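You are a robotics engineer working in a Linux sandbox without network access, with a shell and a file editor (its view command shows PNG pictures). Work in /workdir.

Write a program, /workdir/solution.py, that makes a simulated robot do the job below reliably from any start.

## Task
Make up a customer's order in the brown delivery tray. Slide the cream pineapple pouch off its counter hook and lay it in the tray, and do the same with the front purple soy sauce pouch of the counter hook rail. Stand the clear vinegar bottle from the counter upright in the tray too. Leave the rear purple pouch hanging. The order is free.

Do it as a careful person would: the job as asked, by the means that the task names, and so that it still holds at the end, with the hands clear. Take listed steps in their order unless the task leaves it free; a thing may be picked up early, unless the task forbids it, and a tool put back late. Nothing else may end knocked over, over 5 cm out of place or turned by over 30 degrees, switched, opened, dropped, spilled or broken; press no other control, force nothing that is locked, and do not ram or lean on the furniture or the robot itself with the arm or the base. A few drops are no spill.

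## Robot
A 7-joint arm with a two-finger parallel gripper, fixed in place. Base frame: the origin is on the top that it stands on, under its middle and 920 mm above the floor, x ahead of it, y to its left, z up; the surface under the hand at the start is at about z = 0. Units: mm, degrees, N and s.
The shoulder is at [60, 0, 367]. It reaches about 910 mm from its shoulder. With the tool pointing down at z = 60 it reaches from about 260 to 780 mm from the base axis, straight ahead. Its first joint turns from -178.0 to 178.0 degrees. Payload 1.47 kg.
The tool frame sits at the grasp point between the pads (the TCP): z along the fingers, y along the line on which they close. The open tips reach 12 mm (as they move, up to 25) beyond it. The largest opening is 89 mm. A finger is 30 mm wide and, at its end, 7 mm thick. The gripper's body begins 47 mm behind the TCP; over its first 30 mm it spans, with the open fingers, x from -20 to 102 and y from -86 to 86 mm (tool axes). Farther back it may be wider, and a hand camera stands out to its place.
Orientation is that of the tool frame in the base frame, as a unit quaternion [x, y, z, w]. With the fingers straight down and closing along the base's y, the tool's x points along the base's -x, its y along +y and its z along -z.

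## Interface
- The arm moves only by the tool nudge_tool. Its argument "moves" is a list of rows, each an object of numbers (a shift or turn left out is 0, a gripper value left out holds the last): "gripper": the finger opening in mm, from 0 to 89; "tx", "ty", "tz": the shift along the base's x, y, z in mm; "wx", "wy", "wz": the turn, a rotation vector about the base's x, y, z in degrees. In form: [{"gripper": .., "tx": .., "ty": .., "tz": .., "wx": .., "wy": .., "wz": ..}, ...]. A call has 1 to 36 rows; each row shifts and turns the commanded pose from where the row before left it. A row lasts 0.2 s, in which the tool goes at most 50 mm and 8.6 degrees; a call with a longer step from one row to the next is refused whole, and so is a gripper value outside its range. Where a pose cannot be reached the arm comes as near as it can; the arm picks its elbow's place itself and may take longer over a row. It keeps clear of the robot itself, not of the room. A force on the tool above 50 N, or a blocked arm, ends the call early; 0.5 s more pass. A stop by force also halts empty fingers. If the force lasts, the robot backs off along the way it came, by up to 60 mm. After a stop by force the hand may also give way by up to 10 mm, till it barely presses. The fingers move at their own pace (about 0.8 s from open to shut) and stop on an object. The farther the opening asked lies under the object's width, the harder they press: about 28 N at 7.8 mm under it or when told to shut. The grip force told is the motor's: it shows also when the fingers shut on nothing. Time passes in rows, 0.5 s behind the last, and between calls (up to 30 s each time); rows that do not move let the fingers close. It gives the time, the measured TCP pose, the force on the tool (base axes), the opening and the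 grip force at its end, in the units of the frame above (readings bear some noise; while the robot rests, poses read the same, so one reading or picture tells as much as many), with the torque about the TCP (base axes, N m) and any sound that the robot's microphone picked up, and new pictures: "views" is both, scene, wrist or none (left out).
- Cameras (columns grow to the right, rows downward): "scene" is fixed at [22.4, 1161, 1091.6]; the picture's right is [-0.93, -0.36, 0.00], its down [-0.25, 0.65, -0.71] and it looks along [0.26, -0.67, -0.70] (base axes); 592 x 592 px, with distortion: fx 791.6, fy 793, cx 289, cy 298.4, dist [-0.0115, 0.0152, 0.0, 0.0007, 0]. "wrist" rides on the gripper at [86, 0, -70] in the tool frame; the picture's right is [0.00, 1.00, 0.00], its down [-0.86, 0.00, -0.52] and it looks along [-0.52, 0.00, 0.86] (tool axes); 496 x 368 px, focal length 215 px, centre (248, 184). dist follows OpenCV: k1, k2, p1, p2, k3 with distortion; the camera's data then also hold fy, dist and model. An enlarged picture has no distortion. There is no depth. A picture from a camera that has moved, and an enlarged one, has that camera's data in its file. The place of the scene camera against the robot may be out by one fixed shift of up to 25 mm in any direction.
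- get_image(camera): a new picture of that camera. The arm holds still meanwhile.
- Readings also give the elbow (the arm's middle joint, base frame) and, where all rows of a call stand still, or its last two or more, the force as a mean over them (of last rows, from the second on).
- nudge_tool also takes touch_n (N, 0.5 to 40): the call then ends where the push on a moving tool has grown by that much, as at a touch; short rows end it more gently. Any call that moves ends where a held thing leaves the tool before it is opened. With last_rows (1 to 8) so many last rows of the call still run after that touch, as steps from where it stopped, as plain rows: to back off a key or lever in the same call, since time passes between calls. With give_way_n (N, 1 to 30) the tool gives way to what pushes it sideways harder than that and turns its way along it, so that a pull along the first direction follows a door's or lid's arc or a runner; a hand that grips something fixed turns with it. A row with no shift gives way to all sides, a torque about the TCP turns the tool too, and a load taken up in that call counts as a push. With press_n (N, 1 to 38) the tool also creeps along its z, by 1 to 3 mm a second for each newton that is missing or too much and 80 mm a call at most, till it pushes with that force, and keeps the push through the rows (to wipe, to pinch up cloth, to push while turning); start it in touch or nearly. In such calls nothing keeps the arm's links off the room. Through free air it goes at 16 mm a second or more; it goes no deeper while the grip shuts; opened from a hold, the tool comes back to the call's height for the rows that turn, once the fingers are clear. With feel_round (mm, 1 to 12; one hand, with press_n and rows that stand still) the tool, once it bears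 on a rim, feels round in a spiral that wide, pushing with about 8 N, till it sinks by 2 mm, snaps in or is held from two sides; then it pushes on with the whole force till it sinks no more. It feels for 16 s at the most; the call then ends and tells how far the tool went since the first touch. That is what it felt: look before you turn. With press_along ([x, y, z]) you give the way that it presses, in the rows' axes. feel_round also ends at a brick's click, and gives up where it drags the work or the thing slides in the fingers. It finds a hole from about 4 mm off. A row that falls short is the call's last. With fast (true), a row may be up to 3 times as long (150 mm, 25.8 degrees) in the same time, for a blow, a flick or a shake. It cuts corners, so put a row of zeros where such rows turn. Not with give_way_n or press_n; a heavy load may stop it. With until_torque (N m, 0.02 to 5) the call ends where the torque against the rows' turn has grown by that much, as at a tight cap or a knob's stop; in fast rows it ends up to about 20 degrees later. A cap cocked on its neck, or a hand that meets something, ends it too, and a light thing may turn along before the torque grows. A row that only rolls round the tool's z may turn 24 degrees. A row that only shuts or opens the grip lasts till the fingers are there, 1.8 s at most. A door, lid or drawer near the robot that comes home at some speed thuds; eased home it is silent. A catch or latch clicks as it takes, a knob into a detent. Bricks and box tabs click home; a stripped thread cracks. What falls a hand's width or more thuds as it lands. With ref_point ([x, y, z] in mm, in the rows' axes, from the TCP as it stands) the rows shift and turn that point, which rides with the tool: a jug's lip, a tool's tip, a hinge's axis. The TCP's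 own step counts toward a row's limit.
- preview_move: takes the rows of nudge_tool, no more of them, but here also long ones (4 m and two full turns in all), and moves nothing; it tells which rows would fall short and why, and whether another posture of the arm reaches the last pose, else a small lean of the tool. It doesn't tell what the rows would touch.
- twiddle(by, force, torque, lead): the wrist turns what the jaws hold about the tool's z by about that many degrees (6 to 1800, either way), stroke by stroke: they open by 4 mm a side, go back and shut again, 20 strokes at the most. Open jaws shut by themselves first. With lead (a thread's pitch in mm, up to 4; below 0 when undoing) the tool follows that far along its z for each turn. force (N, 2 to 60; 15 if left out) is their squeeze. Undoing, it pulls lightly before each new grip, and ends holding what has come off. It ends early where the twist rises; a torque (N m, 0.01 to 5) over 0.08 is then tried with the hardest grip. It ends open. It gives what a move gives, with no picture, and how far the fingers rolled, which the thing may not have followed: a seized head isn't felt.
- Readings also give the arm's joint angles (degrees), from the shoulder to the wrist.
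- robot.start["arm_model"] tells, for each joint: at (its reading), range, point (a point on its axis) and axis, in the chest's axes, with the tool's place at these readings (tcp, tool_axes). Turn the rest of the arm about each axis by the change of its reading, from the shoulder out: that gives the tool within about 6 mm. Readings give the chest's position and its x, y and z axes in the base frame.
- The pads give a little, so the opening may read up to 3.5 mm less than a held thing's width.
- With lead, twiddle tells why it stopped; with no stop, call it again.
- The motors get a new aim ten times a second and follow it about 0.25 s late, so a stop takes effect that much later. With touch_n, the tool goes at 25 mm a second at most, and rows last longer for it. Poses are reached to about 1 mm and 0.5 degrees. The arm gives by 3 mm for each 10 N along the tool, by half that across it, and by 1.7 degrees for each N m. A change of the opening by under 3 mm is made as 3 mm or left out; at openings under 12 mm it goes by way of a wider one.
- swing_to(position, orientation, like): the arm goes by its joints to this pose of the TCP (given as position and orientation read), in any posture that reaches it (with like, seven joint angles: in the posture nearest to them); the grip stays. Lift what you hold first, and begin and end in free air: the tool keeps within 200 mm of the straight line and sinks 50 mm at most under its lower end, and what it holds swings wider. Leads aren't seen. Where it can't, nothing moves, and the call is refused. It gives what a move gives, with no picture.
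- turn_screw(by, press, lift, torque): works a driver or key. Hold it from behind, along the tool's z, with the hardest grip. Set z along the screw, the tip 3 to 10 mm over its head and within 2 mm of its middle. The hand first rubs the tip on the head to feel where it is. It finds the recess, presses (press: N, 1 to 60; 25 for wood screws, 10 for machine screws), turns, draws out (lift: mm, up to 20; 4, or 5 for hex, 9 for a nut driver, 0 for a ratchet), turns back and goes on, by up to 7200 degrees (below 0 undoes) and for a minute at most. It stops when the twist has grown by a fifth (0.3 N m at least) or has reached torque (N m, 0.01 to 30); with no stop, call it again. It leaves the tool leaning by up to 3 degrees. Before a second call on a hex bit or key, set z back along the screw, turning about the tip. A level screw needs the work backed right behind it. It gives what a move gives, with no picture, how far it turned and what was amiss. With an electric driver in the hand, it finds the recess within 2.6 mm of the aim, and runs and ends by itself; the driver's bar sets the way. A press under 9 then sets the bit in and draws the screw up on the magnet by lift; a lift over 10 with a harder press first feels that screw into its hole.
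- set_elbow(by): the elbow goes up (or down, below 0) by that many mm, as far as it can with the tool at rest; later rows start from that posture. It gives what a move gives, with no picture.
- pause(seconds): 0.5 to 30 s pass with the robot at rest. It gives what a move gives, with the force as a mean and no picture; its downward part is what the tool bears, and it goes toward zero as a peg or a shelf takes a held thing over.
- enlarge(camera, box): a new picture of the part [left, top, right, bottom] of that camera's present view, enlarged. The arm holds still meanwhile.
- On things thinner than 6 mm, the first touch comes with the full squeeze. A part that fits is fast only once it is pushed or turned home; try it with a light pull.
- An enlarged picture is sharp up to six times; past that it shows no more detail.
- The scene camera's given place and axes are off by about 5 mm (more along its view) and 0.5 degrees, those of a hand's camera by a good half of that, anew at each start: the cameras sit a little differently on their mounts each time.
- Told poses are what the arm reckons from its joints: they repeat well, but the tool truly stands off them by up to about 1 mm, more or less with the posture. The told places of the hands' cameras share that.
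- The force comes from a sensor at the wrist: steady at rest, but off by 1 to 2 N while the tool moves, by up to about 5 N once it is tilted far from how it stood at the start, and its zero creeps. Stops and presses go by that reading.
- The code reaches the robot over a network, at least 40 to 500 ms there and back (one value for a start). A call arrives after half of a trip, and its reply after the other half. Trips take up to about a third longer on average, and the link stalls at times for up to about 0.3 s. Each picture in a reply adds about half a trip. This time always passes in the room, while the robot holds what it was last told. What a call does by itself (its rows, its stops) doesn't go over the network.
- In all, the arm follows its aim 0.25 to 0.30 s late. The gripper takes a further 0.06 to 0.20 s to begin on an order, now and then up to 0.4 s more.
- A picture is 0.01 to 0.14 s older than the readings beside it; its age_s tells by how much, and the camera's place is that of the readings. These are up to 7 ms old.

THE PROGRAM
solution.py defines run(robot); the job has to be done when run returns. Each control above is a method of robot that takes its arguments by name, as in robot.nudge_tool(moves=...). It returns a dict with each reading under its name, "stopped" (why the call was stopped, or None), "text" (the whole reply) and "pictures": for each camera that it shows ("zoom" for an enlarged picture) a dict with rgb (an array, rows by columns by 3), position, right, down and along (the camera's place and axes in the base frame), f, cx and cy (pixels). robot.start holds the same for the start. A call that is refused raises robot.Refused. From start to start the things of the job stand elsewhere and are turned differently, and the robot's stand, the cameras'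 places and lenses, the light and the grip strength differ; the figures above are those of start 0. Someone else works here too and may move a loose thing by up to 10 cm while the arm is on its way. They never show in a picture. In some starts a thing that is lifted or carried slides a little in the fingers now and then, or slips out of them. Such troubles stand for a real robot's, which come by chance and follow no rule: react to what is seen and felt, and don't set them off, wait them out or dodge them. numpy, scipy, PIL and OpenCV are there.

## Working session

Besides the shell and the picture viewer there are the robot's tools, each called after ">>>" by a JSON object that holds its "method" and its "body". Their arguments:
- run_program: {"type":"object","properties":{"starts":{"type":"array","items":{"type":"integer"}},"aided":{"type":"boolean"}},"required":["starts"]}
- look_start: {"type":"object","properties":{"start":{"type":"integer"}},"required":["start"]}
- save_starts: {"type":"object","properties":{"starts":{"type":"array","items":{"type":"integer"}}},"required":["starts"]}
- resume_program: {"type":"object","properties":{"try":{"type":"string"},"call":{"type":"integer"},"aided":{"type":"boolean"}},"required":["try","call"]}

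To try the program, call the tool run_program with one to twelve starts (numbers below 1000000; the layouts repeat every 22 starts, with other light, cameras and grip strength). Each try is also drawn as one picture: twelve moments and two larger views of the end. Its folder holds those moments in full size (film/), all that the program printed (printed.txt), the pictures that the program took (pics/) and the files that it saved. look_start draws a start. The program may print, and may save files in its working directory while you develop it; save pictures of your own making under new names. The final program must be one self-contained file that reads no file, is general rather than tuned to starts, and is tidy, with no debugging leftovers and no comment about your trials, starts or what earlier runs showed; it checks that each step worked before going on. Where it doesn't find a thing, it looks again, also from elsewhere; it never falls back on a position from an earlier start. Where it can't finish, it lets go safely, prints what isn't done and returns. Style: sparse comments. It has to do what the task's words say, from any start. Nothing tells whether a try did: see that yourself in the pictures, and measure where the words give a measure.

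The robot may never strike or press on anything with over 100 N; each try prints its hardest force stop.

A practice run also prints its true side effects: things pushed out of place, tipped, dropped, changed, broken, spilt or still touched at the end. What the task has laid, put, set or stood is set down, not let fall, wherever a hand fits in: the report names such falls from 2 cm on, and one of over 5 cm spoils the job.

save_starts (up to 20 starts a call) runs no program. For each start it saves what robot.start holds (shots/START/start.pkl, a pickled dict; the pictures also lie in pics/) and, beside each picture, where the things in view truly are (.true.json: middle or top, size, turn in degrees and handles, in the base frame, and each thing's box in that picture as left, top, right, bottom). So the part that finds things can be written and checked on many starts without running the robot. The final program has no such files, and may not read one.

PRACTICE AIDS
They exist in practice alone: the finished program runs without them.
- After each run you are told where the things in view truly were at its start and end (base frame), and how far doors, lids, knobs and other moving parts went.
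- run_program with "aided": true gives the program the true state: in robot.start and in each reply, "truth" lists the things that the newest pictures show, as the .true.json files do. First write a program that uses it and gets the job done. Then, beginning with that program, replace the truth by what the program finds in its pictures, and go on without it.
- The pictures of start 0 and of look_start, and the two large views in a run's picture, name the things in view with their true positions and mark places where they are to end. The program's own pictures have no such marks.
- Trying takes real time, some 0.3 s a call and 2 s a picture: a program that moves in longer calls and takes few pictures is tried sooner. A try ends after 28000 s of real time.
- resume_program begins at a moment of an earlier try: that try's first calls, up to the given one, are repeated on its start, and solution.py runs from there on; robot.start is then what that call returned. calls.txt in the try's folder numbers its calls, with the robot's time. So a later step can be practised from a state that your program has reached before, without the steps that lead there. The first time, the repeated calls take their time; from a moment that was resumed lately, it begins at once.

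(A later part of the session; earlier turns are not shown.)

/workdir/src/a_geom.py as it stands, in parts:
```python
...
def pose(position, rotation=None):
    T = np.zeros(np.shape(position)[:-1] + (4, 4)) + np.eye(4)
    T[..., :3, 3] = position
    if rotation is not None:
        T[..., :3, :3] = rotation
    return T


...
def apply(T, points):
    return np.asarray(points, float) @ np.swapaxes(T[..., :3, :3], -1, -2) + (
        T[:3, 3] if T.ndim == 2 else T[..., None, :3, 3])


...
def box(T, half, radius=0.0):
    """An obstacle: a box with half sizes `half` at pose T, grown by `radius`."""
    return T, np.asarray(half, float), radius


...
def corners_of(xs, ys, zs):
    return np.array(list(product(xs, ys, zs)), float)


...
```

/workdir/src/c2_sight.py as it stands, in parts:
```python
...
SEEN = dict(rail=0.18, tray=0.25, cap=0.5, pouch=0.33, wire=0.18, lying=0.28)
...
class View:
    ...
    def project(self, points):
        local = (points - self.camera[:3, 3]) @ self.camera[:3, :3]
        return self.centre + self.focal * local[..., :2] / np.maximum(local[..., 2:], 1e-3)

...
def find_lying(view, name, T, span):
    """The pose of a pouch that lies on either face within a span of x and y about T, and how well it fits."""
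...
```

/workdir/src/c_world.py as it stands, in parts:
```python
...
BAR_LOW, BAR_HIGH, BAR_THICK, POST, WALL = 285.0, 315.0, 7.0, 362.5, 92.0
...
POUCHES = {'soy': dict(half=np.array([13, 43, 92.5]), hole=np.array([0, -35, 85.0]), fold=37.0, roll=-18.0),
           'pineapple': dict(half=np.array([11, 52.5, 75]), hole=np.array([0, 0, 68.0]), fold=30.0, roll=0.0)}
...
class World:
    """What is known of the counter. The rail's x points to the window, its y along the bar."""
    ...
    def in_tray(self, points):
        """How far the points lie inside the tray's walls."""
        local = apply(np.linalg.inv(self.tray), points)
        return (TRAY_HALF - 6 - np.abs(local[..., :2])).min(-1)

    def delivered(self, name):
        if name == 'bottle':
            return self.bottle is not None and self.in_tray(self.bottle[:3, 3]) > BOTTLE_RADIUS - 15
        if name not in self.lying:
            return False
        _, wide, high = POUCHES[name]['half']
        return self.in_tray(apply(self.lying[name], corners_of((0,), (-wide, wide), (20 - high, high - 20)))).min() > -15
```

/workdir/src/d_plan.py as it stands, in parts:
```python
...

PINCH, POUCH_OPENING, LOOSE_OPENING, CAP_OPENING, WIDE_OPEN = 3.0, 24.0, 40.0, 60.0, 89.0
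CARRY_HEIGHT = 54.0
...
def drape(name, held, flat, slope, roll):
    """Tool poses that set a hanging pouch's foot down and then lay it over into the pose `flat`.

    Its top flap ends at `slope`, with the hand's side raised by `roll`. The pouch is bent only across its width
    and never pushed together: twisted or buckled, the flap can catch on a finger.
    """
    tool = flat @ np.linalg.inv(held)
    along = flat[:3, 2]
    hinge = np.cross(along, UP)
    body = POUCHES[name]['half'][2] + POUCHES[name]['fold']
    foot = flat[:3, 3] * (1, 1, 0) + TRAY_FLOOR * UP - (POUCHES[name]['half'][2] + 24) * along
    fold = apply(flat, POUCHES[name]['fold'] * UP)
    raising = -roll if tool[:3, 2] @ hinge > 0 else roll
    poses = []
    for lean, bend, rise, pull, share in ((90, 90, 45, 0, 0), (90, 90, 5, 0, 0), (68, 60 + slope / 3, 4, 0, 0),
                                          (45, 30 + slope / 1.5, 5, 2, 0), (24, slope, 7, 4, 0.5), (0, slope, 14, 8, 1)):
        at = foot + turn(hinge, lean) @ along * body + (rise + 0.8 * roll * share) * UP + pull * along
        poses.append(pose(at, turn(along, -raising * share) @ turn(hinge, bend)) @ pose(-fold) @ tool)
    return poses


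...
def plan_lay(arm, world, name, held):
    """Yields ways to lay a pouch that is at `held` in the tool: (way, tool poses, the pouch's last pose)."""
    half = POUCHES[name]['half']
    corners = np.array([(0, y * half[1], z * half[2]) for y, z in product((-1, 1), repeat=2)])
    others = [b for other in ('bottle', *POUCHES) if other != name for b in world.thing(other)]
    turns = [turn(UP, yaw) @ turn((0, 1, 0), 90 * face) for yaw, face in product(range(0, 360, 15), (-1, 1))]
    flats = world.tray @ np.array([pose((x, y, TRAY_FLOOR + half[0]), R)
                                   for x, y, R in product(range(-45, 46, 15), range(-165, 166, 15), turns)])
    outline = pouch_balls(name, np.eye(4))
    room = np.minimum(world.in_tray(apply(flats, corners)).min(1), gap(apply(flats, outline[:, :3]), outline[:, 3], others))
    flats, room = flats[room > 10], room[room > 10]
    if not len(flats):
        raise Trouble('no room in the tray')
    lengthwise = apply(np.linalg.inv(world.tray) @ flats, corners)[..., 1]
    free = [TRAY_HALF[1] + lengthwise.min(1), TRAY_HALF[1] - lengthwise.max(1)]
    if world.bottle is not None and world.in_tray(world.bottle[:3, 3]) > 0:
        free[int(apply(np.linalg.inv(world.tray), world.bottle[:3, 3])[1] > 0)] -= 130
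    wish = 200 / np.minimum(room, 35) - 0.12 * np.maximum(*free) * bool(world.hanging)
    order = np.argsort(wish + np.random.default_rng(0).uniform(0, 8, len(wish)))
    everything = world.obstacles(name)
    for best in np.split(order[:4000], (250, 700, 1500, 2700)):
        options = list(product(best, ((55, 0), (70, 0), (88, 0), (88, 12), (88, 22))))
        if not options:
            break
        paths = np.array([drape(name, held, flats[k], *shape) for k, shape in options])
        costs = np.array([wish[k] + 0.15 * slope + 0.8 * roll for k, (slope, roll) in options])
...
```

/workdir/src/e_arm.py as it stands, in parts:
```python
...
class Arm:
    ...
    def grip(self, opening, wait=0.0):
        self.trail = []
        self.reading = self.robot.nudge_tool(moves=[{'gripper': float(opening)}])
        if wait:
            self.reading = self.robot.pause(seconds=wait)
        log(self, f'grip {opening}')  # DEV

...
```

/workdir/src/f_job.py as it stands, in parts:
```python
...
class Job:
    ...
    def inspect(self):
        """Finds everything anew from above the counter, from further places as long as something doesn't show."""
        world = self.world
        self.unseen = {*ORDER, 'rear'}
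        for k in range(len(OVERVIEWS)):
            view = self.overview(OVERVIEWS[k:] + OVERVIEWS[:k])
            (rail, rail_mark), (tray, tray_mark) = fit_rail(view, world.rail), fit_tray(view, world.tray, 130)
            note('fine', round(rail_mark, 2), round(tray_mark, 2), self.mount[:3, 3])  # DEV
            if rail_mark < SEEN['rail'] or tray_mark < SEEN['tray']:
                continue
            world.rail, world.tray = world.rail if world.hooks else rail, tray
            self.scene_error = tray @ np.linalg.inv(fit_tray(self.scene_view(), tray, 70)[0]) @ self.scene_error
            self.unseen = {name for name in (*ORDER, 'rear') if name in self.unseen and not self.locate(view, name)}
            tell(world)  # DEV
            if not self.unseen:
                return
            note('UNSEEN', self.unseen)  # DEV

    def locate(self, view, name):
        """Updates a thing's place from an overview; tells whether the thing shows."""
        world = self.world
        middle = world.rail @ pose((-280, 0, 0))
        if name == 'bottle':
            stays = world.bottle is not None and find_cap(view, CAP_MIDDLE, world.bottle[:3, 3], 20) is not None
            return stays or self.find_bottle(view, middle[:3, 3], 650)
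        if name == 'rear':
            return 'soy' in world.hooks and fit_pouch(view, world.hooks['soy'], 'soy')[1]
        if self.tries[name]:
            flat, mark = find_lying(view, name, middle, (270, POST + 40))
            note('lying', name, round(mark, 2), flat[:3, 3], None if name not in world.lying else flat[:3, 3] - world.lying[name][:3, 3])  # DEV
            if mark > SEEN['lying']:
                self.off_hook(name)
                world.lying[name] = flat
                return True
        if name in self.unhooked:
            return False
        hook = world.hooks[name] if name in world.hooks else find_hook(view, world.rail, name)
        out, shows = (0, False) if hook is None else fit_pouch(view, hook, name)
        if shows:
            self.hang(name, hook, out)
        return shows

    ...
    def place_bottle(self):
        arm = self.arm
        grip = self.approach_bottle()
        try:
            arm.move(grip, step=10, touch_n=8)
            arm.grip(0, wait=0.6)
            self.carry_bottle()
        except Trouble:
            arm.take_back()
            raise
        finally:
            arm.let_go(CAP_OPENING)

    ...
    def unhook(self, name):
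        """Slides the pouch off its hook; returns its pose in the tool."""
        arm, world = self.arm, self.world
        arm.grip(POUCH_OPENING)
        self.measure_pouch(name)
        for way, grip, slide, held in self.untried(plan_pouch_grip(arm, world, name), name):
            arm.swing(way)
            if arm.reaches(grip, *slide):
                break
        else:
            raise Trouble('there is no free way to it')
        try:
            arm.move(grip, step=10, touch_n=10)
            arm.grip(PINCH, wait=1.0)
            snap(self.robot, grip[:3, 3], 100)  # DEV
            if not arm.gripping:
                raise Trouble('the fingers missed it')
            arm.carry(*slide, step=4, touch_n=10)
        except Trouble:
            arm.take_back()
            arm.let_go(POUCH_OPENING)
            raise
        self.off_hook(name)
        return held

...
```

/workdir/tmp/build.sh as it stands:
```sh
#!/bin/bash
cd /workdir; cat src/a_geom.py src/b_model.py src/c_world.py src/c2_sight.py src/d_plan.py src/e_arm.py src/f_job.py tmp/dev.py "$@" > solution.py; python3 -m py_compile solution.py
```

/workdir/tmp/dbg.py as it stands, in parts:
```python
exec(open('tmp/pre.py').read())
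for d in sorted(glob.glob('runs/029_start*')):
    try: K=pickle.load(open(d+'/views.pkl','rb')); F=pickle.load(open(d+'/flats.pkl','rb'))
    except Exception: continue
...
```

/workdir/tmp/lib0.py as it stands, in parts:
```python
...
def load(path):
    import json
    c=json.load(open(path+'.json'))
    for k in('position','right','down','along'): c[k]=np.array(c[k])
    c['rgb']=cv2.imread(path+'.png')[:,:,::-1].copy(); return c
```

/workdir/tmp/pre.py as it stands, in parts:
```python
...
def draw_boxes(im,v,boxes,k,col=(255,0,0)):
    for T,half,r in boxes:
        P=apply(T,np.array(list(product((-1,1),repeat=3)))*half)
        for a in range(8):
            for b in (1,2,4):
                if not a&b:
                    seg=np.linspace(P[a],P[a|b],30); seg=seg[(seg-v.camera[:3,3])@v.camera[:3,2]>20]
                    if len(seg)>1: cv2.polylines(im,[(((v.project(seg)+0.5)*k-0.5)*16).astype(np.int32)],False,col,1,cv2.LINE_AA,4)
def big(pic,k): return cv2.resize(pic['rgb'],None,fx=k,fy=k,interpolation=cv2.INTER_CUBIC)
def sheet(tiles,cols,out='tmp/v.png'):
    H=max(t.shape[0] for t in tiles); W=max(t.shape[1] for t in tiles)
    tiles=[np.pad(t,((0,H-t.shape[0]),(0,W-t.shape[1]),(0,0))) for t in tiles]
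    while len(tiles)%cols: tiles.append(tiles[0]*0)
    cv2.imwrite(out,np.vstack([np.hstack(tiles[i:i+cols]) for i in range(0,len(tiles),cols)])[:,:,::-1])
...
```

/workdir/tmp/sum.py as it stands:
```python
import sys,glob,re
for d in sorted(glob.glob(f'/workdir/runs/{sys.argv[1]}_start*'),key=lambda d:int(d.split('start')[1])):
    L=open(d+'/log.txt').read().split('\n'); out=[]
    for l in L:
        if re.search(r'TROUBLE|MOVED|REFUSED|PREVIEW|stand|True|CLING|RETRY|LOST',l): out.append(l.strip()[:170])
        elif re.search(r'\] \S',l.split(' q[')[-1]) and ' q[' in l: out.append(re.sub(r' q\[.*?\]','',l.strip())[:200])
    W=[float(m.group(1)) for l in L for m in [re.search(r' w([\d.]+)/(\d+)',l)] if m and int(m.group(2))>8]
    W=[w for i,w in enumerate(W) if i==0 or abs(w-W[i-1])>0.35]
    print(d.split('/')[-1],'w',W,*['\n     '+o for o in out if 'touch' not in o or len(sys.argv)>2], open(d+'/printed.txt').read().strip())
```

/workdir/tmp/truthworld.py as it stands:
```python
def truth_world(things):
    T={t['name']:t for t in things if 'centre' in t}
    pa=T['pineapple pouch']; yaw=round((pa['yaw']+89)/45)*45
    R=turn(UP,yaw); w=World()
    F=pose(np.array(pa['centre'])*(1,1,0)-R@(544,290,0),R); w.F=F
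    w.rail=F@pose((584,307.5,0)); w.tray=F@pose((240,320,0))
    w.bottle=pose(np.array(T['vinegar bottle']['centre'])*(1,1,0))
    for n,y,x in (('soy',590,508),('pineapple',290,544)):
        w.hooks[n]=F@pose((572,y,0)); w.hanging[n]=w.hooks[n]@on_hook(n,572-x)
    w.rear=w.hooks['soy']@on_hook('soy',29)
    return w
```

View /workdir/tmp/v.png

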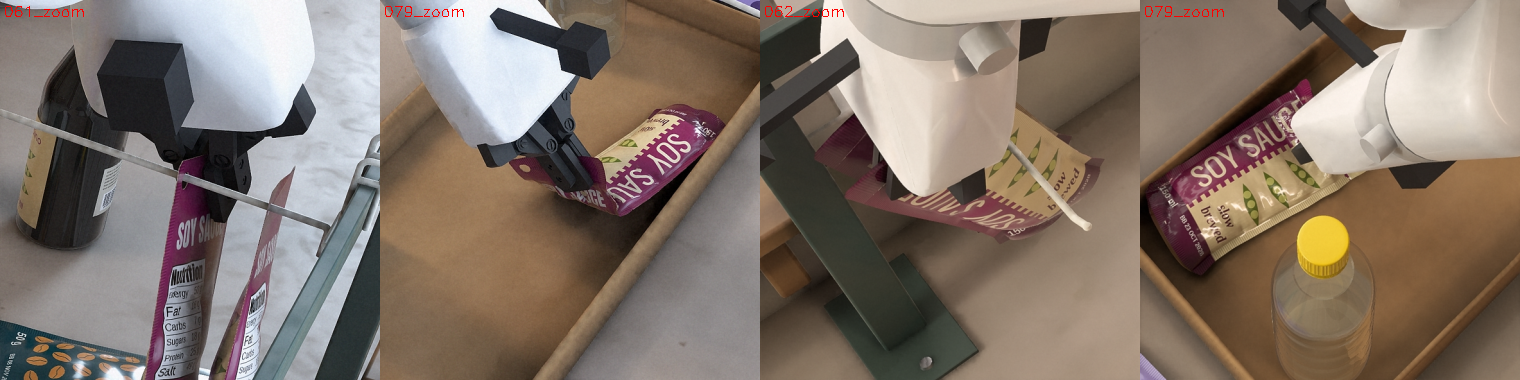

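```bash
cd /workdir && python3 - <<'EOF'
p='src/d_plan.py'; s=open(p).read()
s=s.replace("PINCH, POUCH_OPENING, LOOSE_OPENING, CAP_OPENING, WIDE_OPEN = 3.0, 24.0","SHUT, POUCH_OPENING, LOOSE_OPENING, CAP_OPENING, WIDE_OPEN = 0.0, 24.0")
s=s.replace("(POUCHES[name]['half'][2] + 24) * along","(POUCHES[name]['half'][2] + 10) * along")
s=s.replace("""    corners = np.array([(0, y * half[1], z * half[2]) for y, z in product((-1, 1), repeat=2)])
""","""    # The pouch may swing in the pinch, so its foot needs more room than its top.
    corners = np.array([(0, y * (half[1] + 25 * (z < 0)), z * half[2]) for y, z in product((-1, 1), repeat=2)])
""")
s=s.replace("""    flats, room = flats[room > 10], room[room > 10]
""","""    flats, room = flats[room > 4], room[room > 4]
""")
s=s.replace("wish = 200 / np.minimum(room, 35)","wish = 400 / np.minimum(room + 8, 40)")
open(p,'w').write(s)

p='src/c_world.py'; s=open(p).read()
i=s.index("    def delivered")
s=s[:i]+'''    def delivered(self, name):
        T = self.bottle if name == 'bottle' else self.lying.get(name)
        return T is not None and self.in_tray(T[:3, 3]) > 22


'''
open(p,'w').write(s)

p='src/f_job.py'; s=open(p).read()
s=s.replace("arm.grip(PINCH","arm.grip(SHUT").replace("arm.grip(0, wait","arm.grip(SHUT, wait")
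s=s.replace("""            world.rail, world.tray = world.rail if world.hooks else rail, tray
""","""            ends = corners_of((0,), (-POST, POST), (0,))
            badly_aimed = np.abs(apply(rail, ends) - apply(world.rail, ends)).max() > 90
            world.rail, world.tray = world.rail if world.hooks else rail, tray
            if badly_aimed:
                continue
""")
s=s.replace("middle = world.rail @ pose((-280, 0, 0))","middle = world.rail @ pose((-310, 0, 0))").replace("middle[:3, 3], 650)","middle[:3, 3], 700)")
s=s.replace("(270, POST + 40))","(190, POST + 40))")
s=s.replace("if mark > SEEN['lying']:","if mark > SEEN['lying'] + 0.15 * (name not in self.unhooked):")
open(p,'w').write(s)
EOF
tmp/build.sh && tmp/offall.sh 0 | cut -c1-210 | sed -n '1p;3p;5p;14p;21p'; grep -c FAIL tmp/o1.txt tmp/o2.txt; cat runs/029_start108/log.txt | grep -B4 -A12 CLING | cut -c1-150
```

```text
0 | pitch 30 spot [-55. 172.] e16 | soy phi39 e27 lay [15. 30.] -90 sl51 b88 r0 z66 e11 1.4s | pin phi0 e27 lay [   0. -135.] 0 sl70 b70 r0 z51 e6 0.3s 13 5s
2 | pitch 90 spot [-55. 172.] e29 | soy phi74 e21 lay [15. 15.] -75 sl38 b68 r22 z68 e10 1.0s | pin phi0 e31 lay [   0. -150.] -15 sl70 b70 r0 z51 e21 0.2s 13 4s
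4 | pitch 60 spot [ -55. -172.] e24 | soy phi18 e28 lay [  0. -60.] 0 sl72 b88 r0 z66 e14 2.1s | pin phi14 e27 lay [ 0. 90.] 0 sl66 b70 r0 z50 e17 1.8s 12 7s
13 | pitch 90 spot [-55. 172.] e11 | soy phi32 e24 lay [ 15. 105.] 60 sl53 b70 r0 z61 e32 1.4s | pin phi0 e25 lay [  -0. -105.] 90 sl70 b70 r0 z51 e8 1.4s 13 6s
20 | pitch 90 spot [-55. 172.] e16 | soy phi32 e24 lay [ 15. 105.] 60 sl53 b70 r0 z61 e32 1.4s | pin phi0 e25 lay [  -0. -105.] 90 sl70 b70 r0 z51 e8 1.3s 13 6s
tmp/o1.txt:0
tmp/o2.txt:0
  90.2 grip 24.0 p[412,78,64] F[-0.3,0.4,-1.2] w24.0/0 q[27,22,-3,142,-61,36,157] 
  93.4 move p[370,106,123] F[-0.1,0.2,-2.1] w24.0/0 q[31,8,3,149,-48,44,150] 
   view 6
  95.1 grip 3.0 p[371,105,123] F[0.0,0.3,-0.9] w1.6/25 q[31,8,3,149,-48,45,150] 
CLING
  97.0 move p[409,85,77] F[-0.9,0.5,-0.8] w1.6/25 q[28,20,-2,143,-58,38,155] 
  98.2 grip 40.0 p[408,85,77] F[-0.2,0.6,-0.9] w40.0/0 q[28,20,-2,143,-58,37,156] 
  101.1 move p[408,85,77] F[-0.9,0.3,-1.2] w40.0/0 q[28,20,-2,143,-58,37,155] 
  102.3 grip 24.0 p[408,85,77] F[-0.9,0.6,-0.9] w24.0/0 q[28,20,-2,143,-58,37,155] 
  105.4 move p[371,105,124] F[-0.2,0.5,-0.8] w24.0/0 q[31,8,3,149,-47,44,150] 
   view 7
  106.7 grip 3.0 p[371,105,124] F[-0.3,0.3,-0.9] w4.0/0 q[31,8,3,149,-47,44,150] 
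  108.3 move p[370,105,173] F[-0.1,0.4,-0.9] w4.0/0 q[31,-2,4,150,-41,51,143] 
  110.8 swing dq 1.0 p[427,100,302] F[-0.5,0.4,-0.8] w4.0/0 q[27,-10,4,134,-29,67,56] 
  113.2 swing dq 0.3 p[421,90,438] F[-0.2,0.2,-0.7] w4.0/0 q[24,-19,1,119,-18,84,-30] 
  115.7 swing dq 0.3 p[364,82,567] F[-0.2,-0.4,0.2] w4.0/0 q[20,-27,0,104,-6,101,-117] 
  117.3 grip 89.0 p[364,83,567] F[-0.1,0.0,0.1] w88.8/0 q[20,-27,0,104,-6,101,-117] 
```

>>> {"method": "run_program", "body": {"starts": [102,104,110,112,113,114,115,116,117,118,119,120]}}

```text
start 102: the program ran to its end; ended at 202 s after 121 calls; force stops 0; side effects: none; picture: runs/030_start102/film.png
truly, at the start (base frame, mm): soy sauce pouch middle [508.0, 697.0, 194.0], turned -89.0 degrees; delivery tray top [240.0, 420.0, 4.0], turned 0.0 degrees; pineapple pouch middle [544.0, 390.0, 216.0], turned -89.0 degrees; vinegar bottle middle [452.0, 128.0, 94.0], turned -116.0 degrees; third counter hook middle [486.0, 390.0, 294.0], turned -90.0 degrees; first counter hook middle [486.0, 690.0, 294.0], turned -90.0 degrees; bottle cap middle [452.0, 128.0, 183.0], turned -116.0 degrees; soy sauce pouch middle [543.0, 697.0, 192.0], turned -88.0 degrees; delivery tray middle [240.0, 420.0, 20.0], turned 0.0 degrees
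truly, at the end (base frame, mm): soy sauce pouch middle [269.0, 407.0, 13.0]; delivery tray top [240.0, 420.0, 4.0], turned 0.0 degrees; pineapple pouch middle [351.0, 398.0, 42.0]; vinegar bottle middle [184.0, 584.0, 98.0], turned -116.0 degrees; bottle cap middle [184.0, 584.0, 187.0], turned -116.0 degrees
The pineapple pouch: no room in the tray.
The order is made up.

start 104: the program ran to its end; ended at 182 s after 106 calls; force stops 0; side effects: none; picture: runs/030_start104/film.png
truly, at the start (base frame, mm): soy sauce pouch middle [508.0, 597.0, 194.0], turned -89.0 degrees; delivery tray top [240.0, 320.0, 4.0], turned 0.0 degrees; pineapple pouch middle [544.0, 290.0, 216.0], turned -89.0 degrees; vinegar bottle middle [465.0, 245.0, 94.0], turned -166.0 degrees; third counter hook middle [486.0, 290.0, 294.0], turned -90.0 degrees; bottle cap middle [465.0, 245.0, 183.0], turned -166.0 degrees; first counter hook middle [486.0, 590.0, 294.0], turned -90.0 degrees; soy sauce pouch middle [543.0, 597.0, 192.0], turned -88.0 degrees; delivery tray middle [240.0, 320.0, 20.0], turned 0.0 degrees
truly, at the end (base frame, mm): soy sauce pouch middle [275.0, 331.0, 13.0]; delivery tray top [240.0, 320.0, 4.0], turned 0.0 degrees; pineapple pouch middle [246.0, 182.0, 11.0]; vinegar bottle middle [188.0, 490.0, 98.0], turned -106.0 degrees; bottle cap middle [188.0, 490.0, 187.0], turned -106.0 degrees; third counter hook middle [486.0, 289.0, 295.0], turned -90.0 degrees
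The order is made up.

start 110: the program ran to its end; ended at 235 s after 116 calls; force stops 0; side effects: none; picture: runs/030_start110/film.png
truly, at the start (base frame, mm): soy sauce pouch middle [508.0, 597.0, 194.0], turned -89.0 degrees; delivery tray top [240.0, 320.0, 4.0], turned 0.0 degrees; pineapple pouch middle [544.0, 290.0, 216.0], turned -89.0 degrees; vinegar bottle middle [575.0, 143.0, 94.0], turned 2.0 degrees
truly, at the end (base frame, mm): soy sauce pouch middle [274.0, 330.0, 13.0]; delivery tray top [240.0, 320.0, 4.0], turned 0.0 degrees; pineapple pouch middle [253.0, 166.0, 11.0]; vinegar bottle middle [184.0, 488.0, 98.0], turned 62.0 degrees; bottle cap middle [184.0, 488.0, 187.0], turned 62.0 degrees; third counter hook middle [486.0, 290.0, 295.0], turned -90.0 degrees
The order is made up.

start 112: the program ran to its end; ended at 190 s after 120 calls; force stops 0; side effects: none; picture: runs/030_start112/film.png
truly, at the start (base frame, mm): soy sauce pouch middle [508.0, 697.0, 194.0], turned -89.0 degrees; delivery tray top [240.0, 420.0, 4.0], turned 0.0 degrees; pineapple pouch middle [544.0, 390.0, 216.0], turned -89.0 degrees; vinegar bottle middle [482.0, 226.0, 94.0], turned -89.0 degrees; third counter hook middle [486.0, 390.0, 294.0], turned -90.0 degrees; delivery tray middle [240.0, 420.0, 20.0], turned 0.0 degrees
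truly, at the end (base frame, mm): soy sauce pouch middle [259.0, 398.0, 14.0]; delivery tray top [240.0, 420.0, 4.0], turned 0.0 degrees; pineapple pouch middle [342.0, 418.0, 79.0]; vinegar bottle middle [187.0, 592.0, 98.0], turned -89.0 degrees; bottle cap middle [187.0, 592.0, 187.0], turned -89.0 degrees; third counter hook middle [486.0, 388.0, 295.0], turned -90.0 degrees
The pineapple pouch: no room in the tray.
The pineapple pouch: it lies outside the tray.
The pineapple pouch: it lies outside the tray.
The pineapple pouch: it lies outside the tray.
Not done: the pineapple pouch isn't seen in the tray.

start 113: the program ran to its end; ended at 184 s after 108 calls; force stops 0; side effects: none; picture: runs/030_start113/film.png
truly, at the start (base frame, mm): soy sauce pouch middle [508.0, 597.0, 194.0], turned -89.0 degrees; delivery tray top [240.0, 320.0, 4.0], turned 0.0 degrees; pineapple pouch middle [544.0, 290.0, 216.0], turned -89.0 degrees; vinegar bottle middle [489.0, -132.0, 94.0], turned 163.0 degrees; third counter hook middle [486.0, 290.0, 294.0], turned -90.0 degrees; bottle cap middle [489.0, -132.0, 183.0], turned 162.0 degrees
truly, at the end (base frame, mm): soy sauce pouch middle [282.0, 340.0, 13.0]; delivery tray top [240.0, 320.0, 4.0], turned 0.0 degrees; pineapple pouch middle [250.0, 197.0, 11.0]; vinegar bottle middle [184.0, 488.0, 98.0], turned 163.0 degrees; bottle cap middle [184.0, 488.0, 187.0], turned 163.0 degrees; third counter hook middle [486.0, 290.0, 295.0], turned -90.0 degrees
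truly, parts that move: shop scale tare button slides from 0 (shut) to 2 (open) mm: -0 at the start, -0 to -0 on the way, -0 at the end
The order is made up.

start 114: the program ran to its end; ended at 193 s after 110 calls; force stops 0; side effects: none; picture: runs/030_start114/film.png
truly, at the start (base frame, mm): soy sauce pouch middle [53.0, 558.0, 194.0], turned 1.0 degrees; delivery tray top [330.0, 290.0, 4.0], turned 90.0 degrees; pineapple pouch middle [360.0, 594.0, 216.0], turned 1.0 degrees; vinegar bottle middle [730.0, 460.0, 94.0], turned 2.0 degrees; third counter hook middle [360.0, 536.0, 294.0], turned 0.0 degrees; first counter hook middle [60.0, 536.0, 294.0], turned 0.0 degrees; soy sauce pouch middle [53.0, 593.0, 192.0], turned 2.0 degrees
truly, at the end (base frame, mm): soy sauce pouch middle [395.0, 284.0, 13.0]; delivery tray top [330.0, 290.0, 4.0], turned 90.0 degrees; pineapple pouch middle [247.0, 288.0, 11.0]; vinegar bottle middle [506.0, 242.0, 98.0], turned 62.0 degrees; bottle cap middle [506.0, 242.0, 187.0], turned 62.0 degrees; third counter hook middle [360.0, 536.0, 295.0], turned 0.0 degrees
The order is made up.

start 115: the program ran to its end; ended at 185 s after 106 calls; force stops 0; side effects: none; picture: runs/030_start115/film.png
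truly, at the start (base frame, mm): soy sauce pouch middle [508.0, 597.0, 194.0], turned -89.0 degrees; delivery tray top [240.0, 320.0, 4.0], turned 0.0 degrees; pineapple pouch middle [544.0, 290.0, 216.0], turned -89.0 degrees; vinegar bottle middle [539.0, 121.0, 94.0], turned 124.0 degrees; bottle cap middle [539.0, 121.0, 183.0], turned 124.0 degrees; third counter hook middle [486.0, 290.0, 294.0], turned -90.0 degrees; spare hook middle [237.0, -76.0, 9.0], turned 36.0 degrees; spare hook middle [246.0, -168.0, 9.0], turned 40.0 degrees; peanut bag middle [199.0, 0.0, 10.0], turned -92.0 degrees
truly, at the end (base frame, mm): soy sauce pouch middle [265.0, 335.0, 13.0]; delivery tray top [240.0, 320.0, 4.0], turned 0.0 degrees; pineapple pouch middle [236.0, 170.0, 11.0]; vinegar bottle middle [191.0, 492.0, 98.0], turned 124.0 degrees; bottle cap middle [191.0, 492.0, 187.0], turned 124.0 degrees; third counter hook middle [486.0, 288.0, 295.0], turned -90.0 degrees
The order is made up.

start 116: the program ran to its end; ended at 200 s after 106 calls; force stops 0; side effects: none; picture: runs/030_start116/film.png
truly, at the start (base frame, mm): soy sauce pouch middle [508.0, 697.0, 194.0], turned -89.0 degrees; delivery tray top [240.0, 420.0, 4.0], turned 0.0 degrees; pineapple pouch middle [544.0, 390.0, 216.0], turned -89.0 degrees; vinegar bottle middle [493.0, 117.0, 94.0], turned 86.0 degrees; third counter hook middle [486.0, 390.0, 294.0], turned -90.0 degrees; first counter hook middle [486.0, 690.0, 294.0], turned -90.0 degrees; bottle cap middle [493.0, 117.0, 183.0], turned 85.0 degrees; soy sauce pouch middle [543.0, 697.0, 192.0], turned -88.0 degrees; delivery tray middle [240.0, 420.0, 20.0], turned 0.0 degrees
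truly, at the end (base frame, mm): soy sauce pouch middle [261.0, 402.0, 13.0]; delivery tray top [240.0, 420.0, 4.0], turned 0.0 degrees; pineapple pouch middle [312.0, 410.0, 24.0]; vinegar bottle middle [188.0, 587.0, 98.0], turned 85.0 degrees; bottle cap middle [188.0, 587.0, 187.0], turned 85.0 degrees; third counter hook middle [486.0, 390.0, 295.0], turned -90.0 degrees
The pineapple pouch: no room in the tray.
The order is made up.

start 117: the program ran to its end; ended at 175 s after 110 calls; force stops 0; side effects: none; picture: runs/030_start117/film.png
truly, at the start (base frame, mm): soy sauce pouch middle [508.0, 697.0, 194.0], turned -89.0 degrees; delivery tray top [240.0, 420.0, 4.0], turned 0.0 degrees; pineapple pouch middle [544.0, 390.0, 216.0], turned -89.0 degrees; vinegar bottle middle [428.0, 59.0, 94.0], turned 141.0 degrees; bottle cap middle [428.0, 59.0, 183.0], turned 141.0 degrees; third counter hook middle [486.0, 390.0, 294.0], turned -90.0 degrees; spare hook middle [237.0, 24.0, 9.0], turned 36.0 degrees; peanut bag middle [199.0, 100.0, 10.0], turned -92.0 degrees; spare hook middle [246.0, -68.0, 9.0], turned 40.0 degrees
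truly, at the end (base frame, mm): soy sauce pouch middle [255.0, 442.0, 13.0]; delivery tray top [240.0, 420.0, 4.0], turned 0.0 degrees; pineapple pouch middle [242.0, 273.0, 11.0]; vinegar bottle middle [185.0, 590.0, 98.0], turned 142.0 degrees; bottle cap middle [185.0, 590.0, 187.0], turned 142.0 degrees; third counter hook middle [486.0, 389.0, 295.0], turned -90.0 degrees
The order is made up.

start 118: the program ran to its end; ended at 187 s after 106 calls; force stops 0; side effects: none; picture: runs/030_start118/film.png
truly, at the start (base frame, mm): soy sauce pouch middle [508.0, 597.0, 194.0], turned -89.0 degrees; delivery tray top [240.0, 320.0, 4.0], turned 0.0 degrees; pineapple pouch middle [544.0, 290.0, 216.0], turned -89.0 degrees; vinegar bottle middle [499.0, 11.0, 94.0], turned 76.0 degrees; bottle cap middle [499.0, 11.0, 183.0], turned 76.0 degrees; third counter hook middle [486.0, 290.0, 294.0], turned -90.0 degrees
truly, at the end (base frame, mm): soy sauce pouch middle [283.0, 344.0, 13.0]; delivery tray top [240.0, 320.0, 4.0], turned 0.0 degrees; pineapple pouch middle [241.0, 185.0, 11.0]; vinegar bottle middle [186.0, 490.0, 98.0], turned 76.0 degrees; bottle cap middle [186.0, 490.0, 187.0], turned 76.0 degrees; third counter hook middle [486.0, 288.0, 295.0], turned -90.0 degrees
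The order is made up.

start 119: the program ran to its end; ended at 205 s after 120 calls; force stops 0; side effects: none; picture: runs/030_start119/film.png
truly, at the start (base frame, mm): soy sauce pouch middle [508.0, 697.0, 194.0], turned -89.0 degrees; delivery tray top [240.0, 420.0, 4.0], turned 0.0 degrees; pineapple pouch middle [544.0, 390.0, 216.0], turned -89.0 degrees; vinegar bottle middle [336.0, 111.0, 94.0], turned -84.0 degrees; third counter hook middle [486.0, 390.0, 294.0], turned -90.0 degrees; bottle cap middle [336.0, 111.0, 183.0], turned -84.0 degrees
truly, at the end (base frame, mm): soy sauce pouch middle [272.0, 432.0, 13.0]; delivery tray top [240.0, 420.0, 4.0], turned 0.0 degrees; pineapple pouch middle [347.0, 405.0, 43.0]; vinegar bottle middle [186.0, 589.0, 98.0], turned -84.0 degrees; bottle cap middle [186.0, 589.0, 187.0], turned -84.0 degrees
The pineapple pouch: there is no free way to lay it.
Not done: the pineapple pouch isn't seen in the tray.

start 120: the program ran to its end; ended at 175 s after 108 calls; force stops 0; side effects: none; picture: runs/030_start120/film.png
truly, at the start (base frame, mm): soy sauce pouch middle [508.0, 597.0, 194.0], turned -89.0 degrees; delivery tray top [240.0, 320.0, 4.0], turned 0.0 degrees; pineapple pouch middle [544.0, 290.0, 216.0], turned -89.0 degrees; vinegar bottle middle [604.0, 95.0, 94.0], turned 170.0 degrees; third counter hook middle [486.0, 290.0, 294.0], turned -90.0 degrees; first counter hook middle [486.0, 590.0, 294.0], turned -90.0 degrees; soy sauce pouch middle [543.0, 597.0, 192.0], turned -88.0 degrees; bottle cap middle [604.0, 95.0, 183.0], turned 170.0 degrees; delivery tray middle [240.0, 320.0, 20.0], turned 0.0 degrees
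truly, at the end (base frame, mm): soy sauce pouch middle [271.0, 349.0, 13.0]; delivery tray top [240.0, 320.0, 4.0], turned 0.0 degrees; pineapple pouch middle [222.0, 183.0, 11.0]; vinegar bottle middle [184.0, 492.0, 98.0], turned 170.0 degrees; bottle cap middle [184.0, 492.0, 187.0], turned 170.0 degrees; third counter hook middle [486.0, 290.0, 295.0], turned -90.0 degrees
The order is made up.
```

```bash
cd /workdir && python3 tmp/sum.py 030 | cut -c1-120 | grep -v "^The\|^Not\|stopped in row"; grep -h "grip 0" runs/030_start*/log.txt | grep -oP ' w\K[\d.]+/\d+' | sort | uniq -c | sort -k2 -n | tr '\n' ' '; cat > tmp/ly5.py <<'EOF'
exec(open('tmp/pre.py').read())
tiles=[]
for d in sorted(glob.glob(f'runs/{sys.argv[1]}_start*'))[:12]:
    try: K=pickle.load(open(d+'/views.pkl','rb')); F=pickle.load(open(d+'/flats.pkl','rb'))
    except Exception: continue
    w=World(); w.tray=F[0][3]; out=[]
    pic,cam,gain=K[-1]; v=View(pic,gain); v.camera=cam; im=big(pic,2); flats={n:f for _,n,f,_ in F}
    for name in POUCHES:
        T,m=find_lying(v,name,w.tray,(190,330)); _,wide,high=POUCHES[name]['half']
        out.append(f"{name[:3]} {m:.2f} in {w.in_tray(T[:3,3]):.0f} {w.in_tray(apply(T, corners_of((0,), (-wide, wide), (20 - high, high - 20)))).min():.0f}")
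        if name in flats:
            E=np.linalg.inv(flats[name])@T; a=(np.degrees(np.arctan2(E[1,2],E[2,2]))+90)%180-90; out.append(f'(y{E[1,3]:.0f} z{E[2,3]:.0f} a{a:.0f})')
        draw_boxes(im,v,[box(T,POUCHES[name]['half']*(0,1,1))],2,(0,255,0) if T[2,0]<0 else (0,0,255))
    print(d[-3:],*out)
    c=(2*v.project(w.tray[:3,3])).astype(int); t=np.pad(im,((200,200),(200,200),(0,0)))[c[1]+100:c[1]+320,c[0]:c[0]+400].copy(); cv2.putText(t,d[-3:],(3,14),0,0.5,(255,0,0)); tiles.append(t)
sheet(tiles,4)
EOF
python3 tmp/ly5.py 030
```

```text
030_start102 w [30.4, 9.9, 1.6, 0.0, 4.8, 1.6] 
     TROUBLE pineapple no room in the tray The pineapple pouch: no room in the tray.
030_start104 w [30.8, 5.3, 1.6, 0.0, 4.8, 1.6, 0.0] 
030_start110 w [30.4, 4.8, 1.5, 0.0, 4.4, 1.5, 0.0] 
030_start112 w [30.9, 10.5, 1.7, 0.0, 1.7] 
     TROUBLE pineapple no room in the tray 
     TROUBLE pineapple it lies outside the tray 
     TROUBLE pineapple it lies outside the tray 
     TROUBLE pineapple it lies outside the tray The pineapple pouch: no room in the tray.
030_start113 w [30.7, 4.7, 1.6, 0.0, 4.4, 1.6, 0.0] 
030_start114 w [30.8, 4.4, 1.5, 2.1, 1.5, 2.1, 1.5, 0.0, 1.5, 2.1, 1.5, 0.0] 
030_start115 w [30.5, 4.9, 1.6, 0.0, 4.9, 1.6, 0.0] 
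030_start116 w [30.4, 10.0, 1.6, 0.0, 4.8, 1.6] 
     180.9 move p[354,435,97] F[-0.5,-0.3,-0.2] w1.6/24 the forearm leant on something, up to 58 N | hardest press of ba
     182.0 grip 24.0 p[354,435,97] F[0.0,0.0,-0.3] w24.0/0 hardest press of base, trunk or arm so far: 58 N | stops so f
     185.6 move p[365,449,165] F[-0.4,-0.5,-0.1] w24.0/0 hardest press of base, trunk or arm so far: 58 N | stops so far
     TROUBLE pineapple no room in the tray 
     188.2 swing dq 0.3 p[276,493,226] F[0.0,0.0,-0.5] w24.0/0 hardest press of base, trunk or arm so far: 58 N | stops 
     191.6 swing dq 2.3 p[256,491,347] F[-0.5,-0.1,-0.5] w24.0/0 hardest press of base, trunk or arm so far: 58 N | stop
     194.2 swing dq 8.7 p[227,463,464] F[0.0,-0.1,-0.1] w24.0/0 hardest press of base, trunk or arm so far: 58 N | stops
     196.9 swing dq 2.4 p[195,408,568] F[-0.6,0.3,-0.4] w24.0/0 hardest press of base, trunk or arm so far: 58 N | stops
     198.7 grip 89.0 p[195,408,567] F[-0.5,0.4,-0.3] w88.4/0 hardest press of base, trunk or arm so far: 58 N | stops so
030_start117 w [30.7, 9.9, 1.7, 0.0, 5.0, 2.0, 0.0] 
030_start118 w [30.8, 5.2, 1.6, 0.0, 4.8, 1.6, 0.0] 
030_start119 w [30.8, 10.0, 1.6, 2.0, 1.6, 0.0, 4.4, 1.6] 
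     TROUBLE pineapple there is no free way to lay it The pineapple pouch: there is no free way to lay it.
030_start120 w [30.4, 4.7, 1.6, 0.0, 4.3, 1.6, 0.0] 
      3 0.0/17       4 0.0/20       5 0.0/23       8 0.0/22       1 1.5/25       1 1.7/25       1 4.3/26       1 4.4/22       1 4.4/24       1 4.4/26       1 4.4/27       1 4.7/22       1 4.7/26       2 4.8/19       3 4.8/26       1 4.9/26       1 4.9/27       1 5.0/24       1 5.2/26       1 5.3/20       1 9.9/21       1 9.9/25       1 10.0/26       1 10.0/28       1 10.5/28       1 30.4/21       3 30.4/28       1 30.5/28       2 30.7/24       1 30.8/21       1 30.8/26       1 30.8/27       1 30.8/28       1 30.9/28 102 soy 0.66 in 80 16 (y11 z23 a4) pin 0.34 in 85 28
104 soy 0.81 in 75 16 (y22 z1 a-13) pin 0.85 in 92 22 (y14 z4 a-8)
110 soy 0.80 in 74 17 (y23 z4 a-12) pin 0.83 in 74 8 (y-5 z1 a-1)
112 soy 0.78 in 90 42 (y-3 z37 a-11) pin 0.38 in 8 -48
113 soy 0.74 in 64 2 (y33 z6 a-16) pin 0.89 in 98 41 (y12 z12 a3)
114 soy 0.66 in 108 34 (y-4 z3 a2) pin 0.81 in 109 42 (y-7 z-3 a15)
115 soy 0.76 in 84 30 (y13 z-1 a-9) pin 0.65 in 77 8 (y-3 z-2 a-5)
116 soy 0.43 in 91 21 (y-1 z25 a10) pin 0.53 in 68 -0
117 soy 0.62 in 90 27 (y6 z1 a3) pin 0.88 in 82 13 (y3 z2 a-6)
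118 soy 0.52 in 69 11 (y28 z-4 a-13) pin 0.69 in 91 16 (y13 z-0 a-24)
119 soy 0.74 in 73 15 (y22 z8 a-2) pin 0.12 in -28 -92
120 soy 0.76 in 76 18 (y21 z-1 a-12) pin 0.74 in 91 36 (y-4 z1 a2)
```

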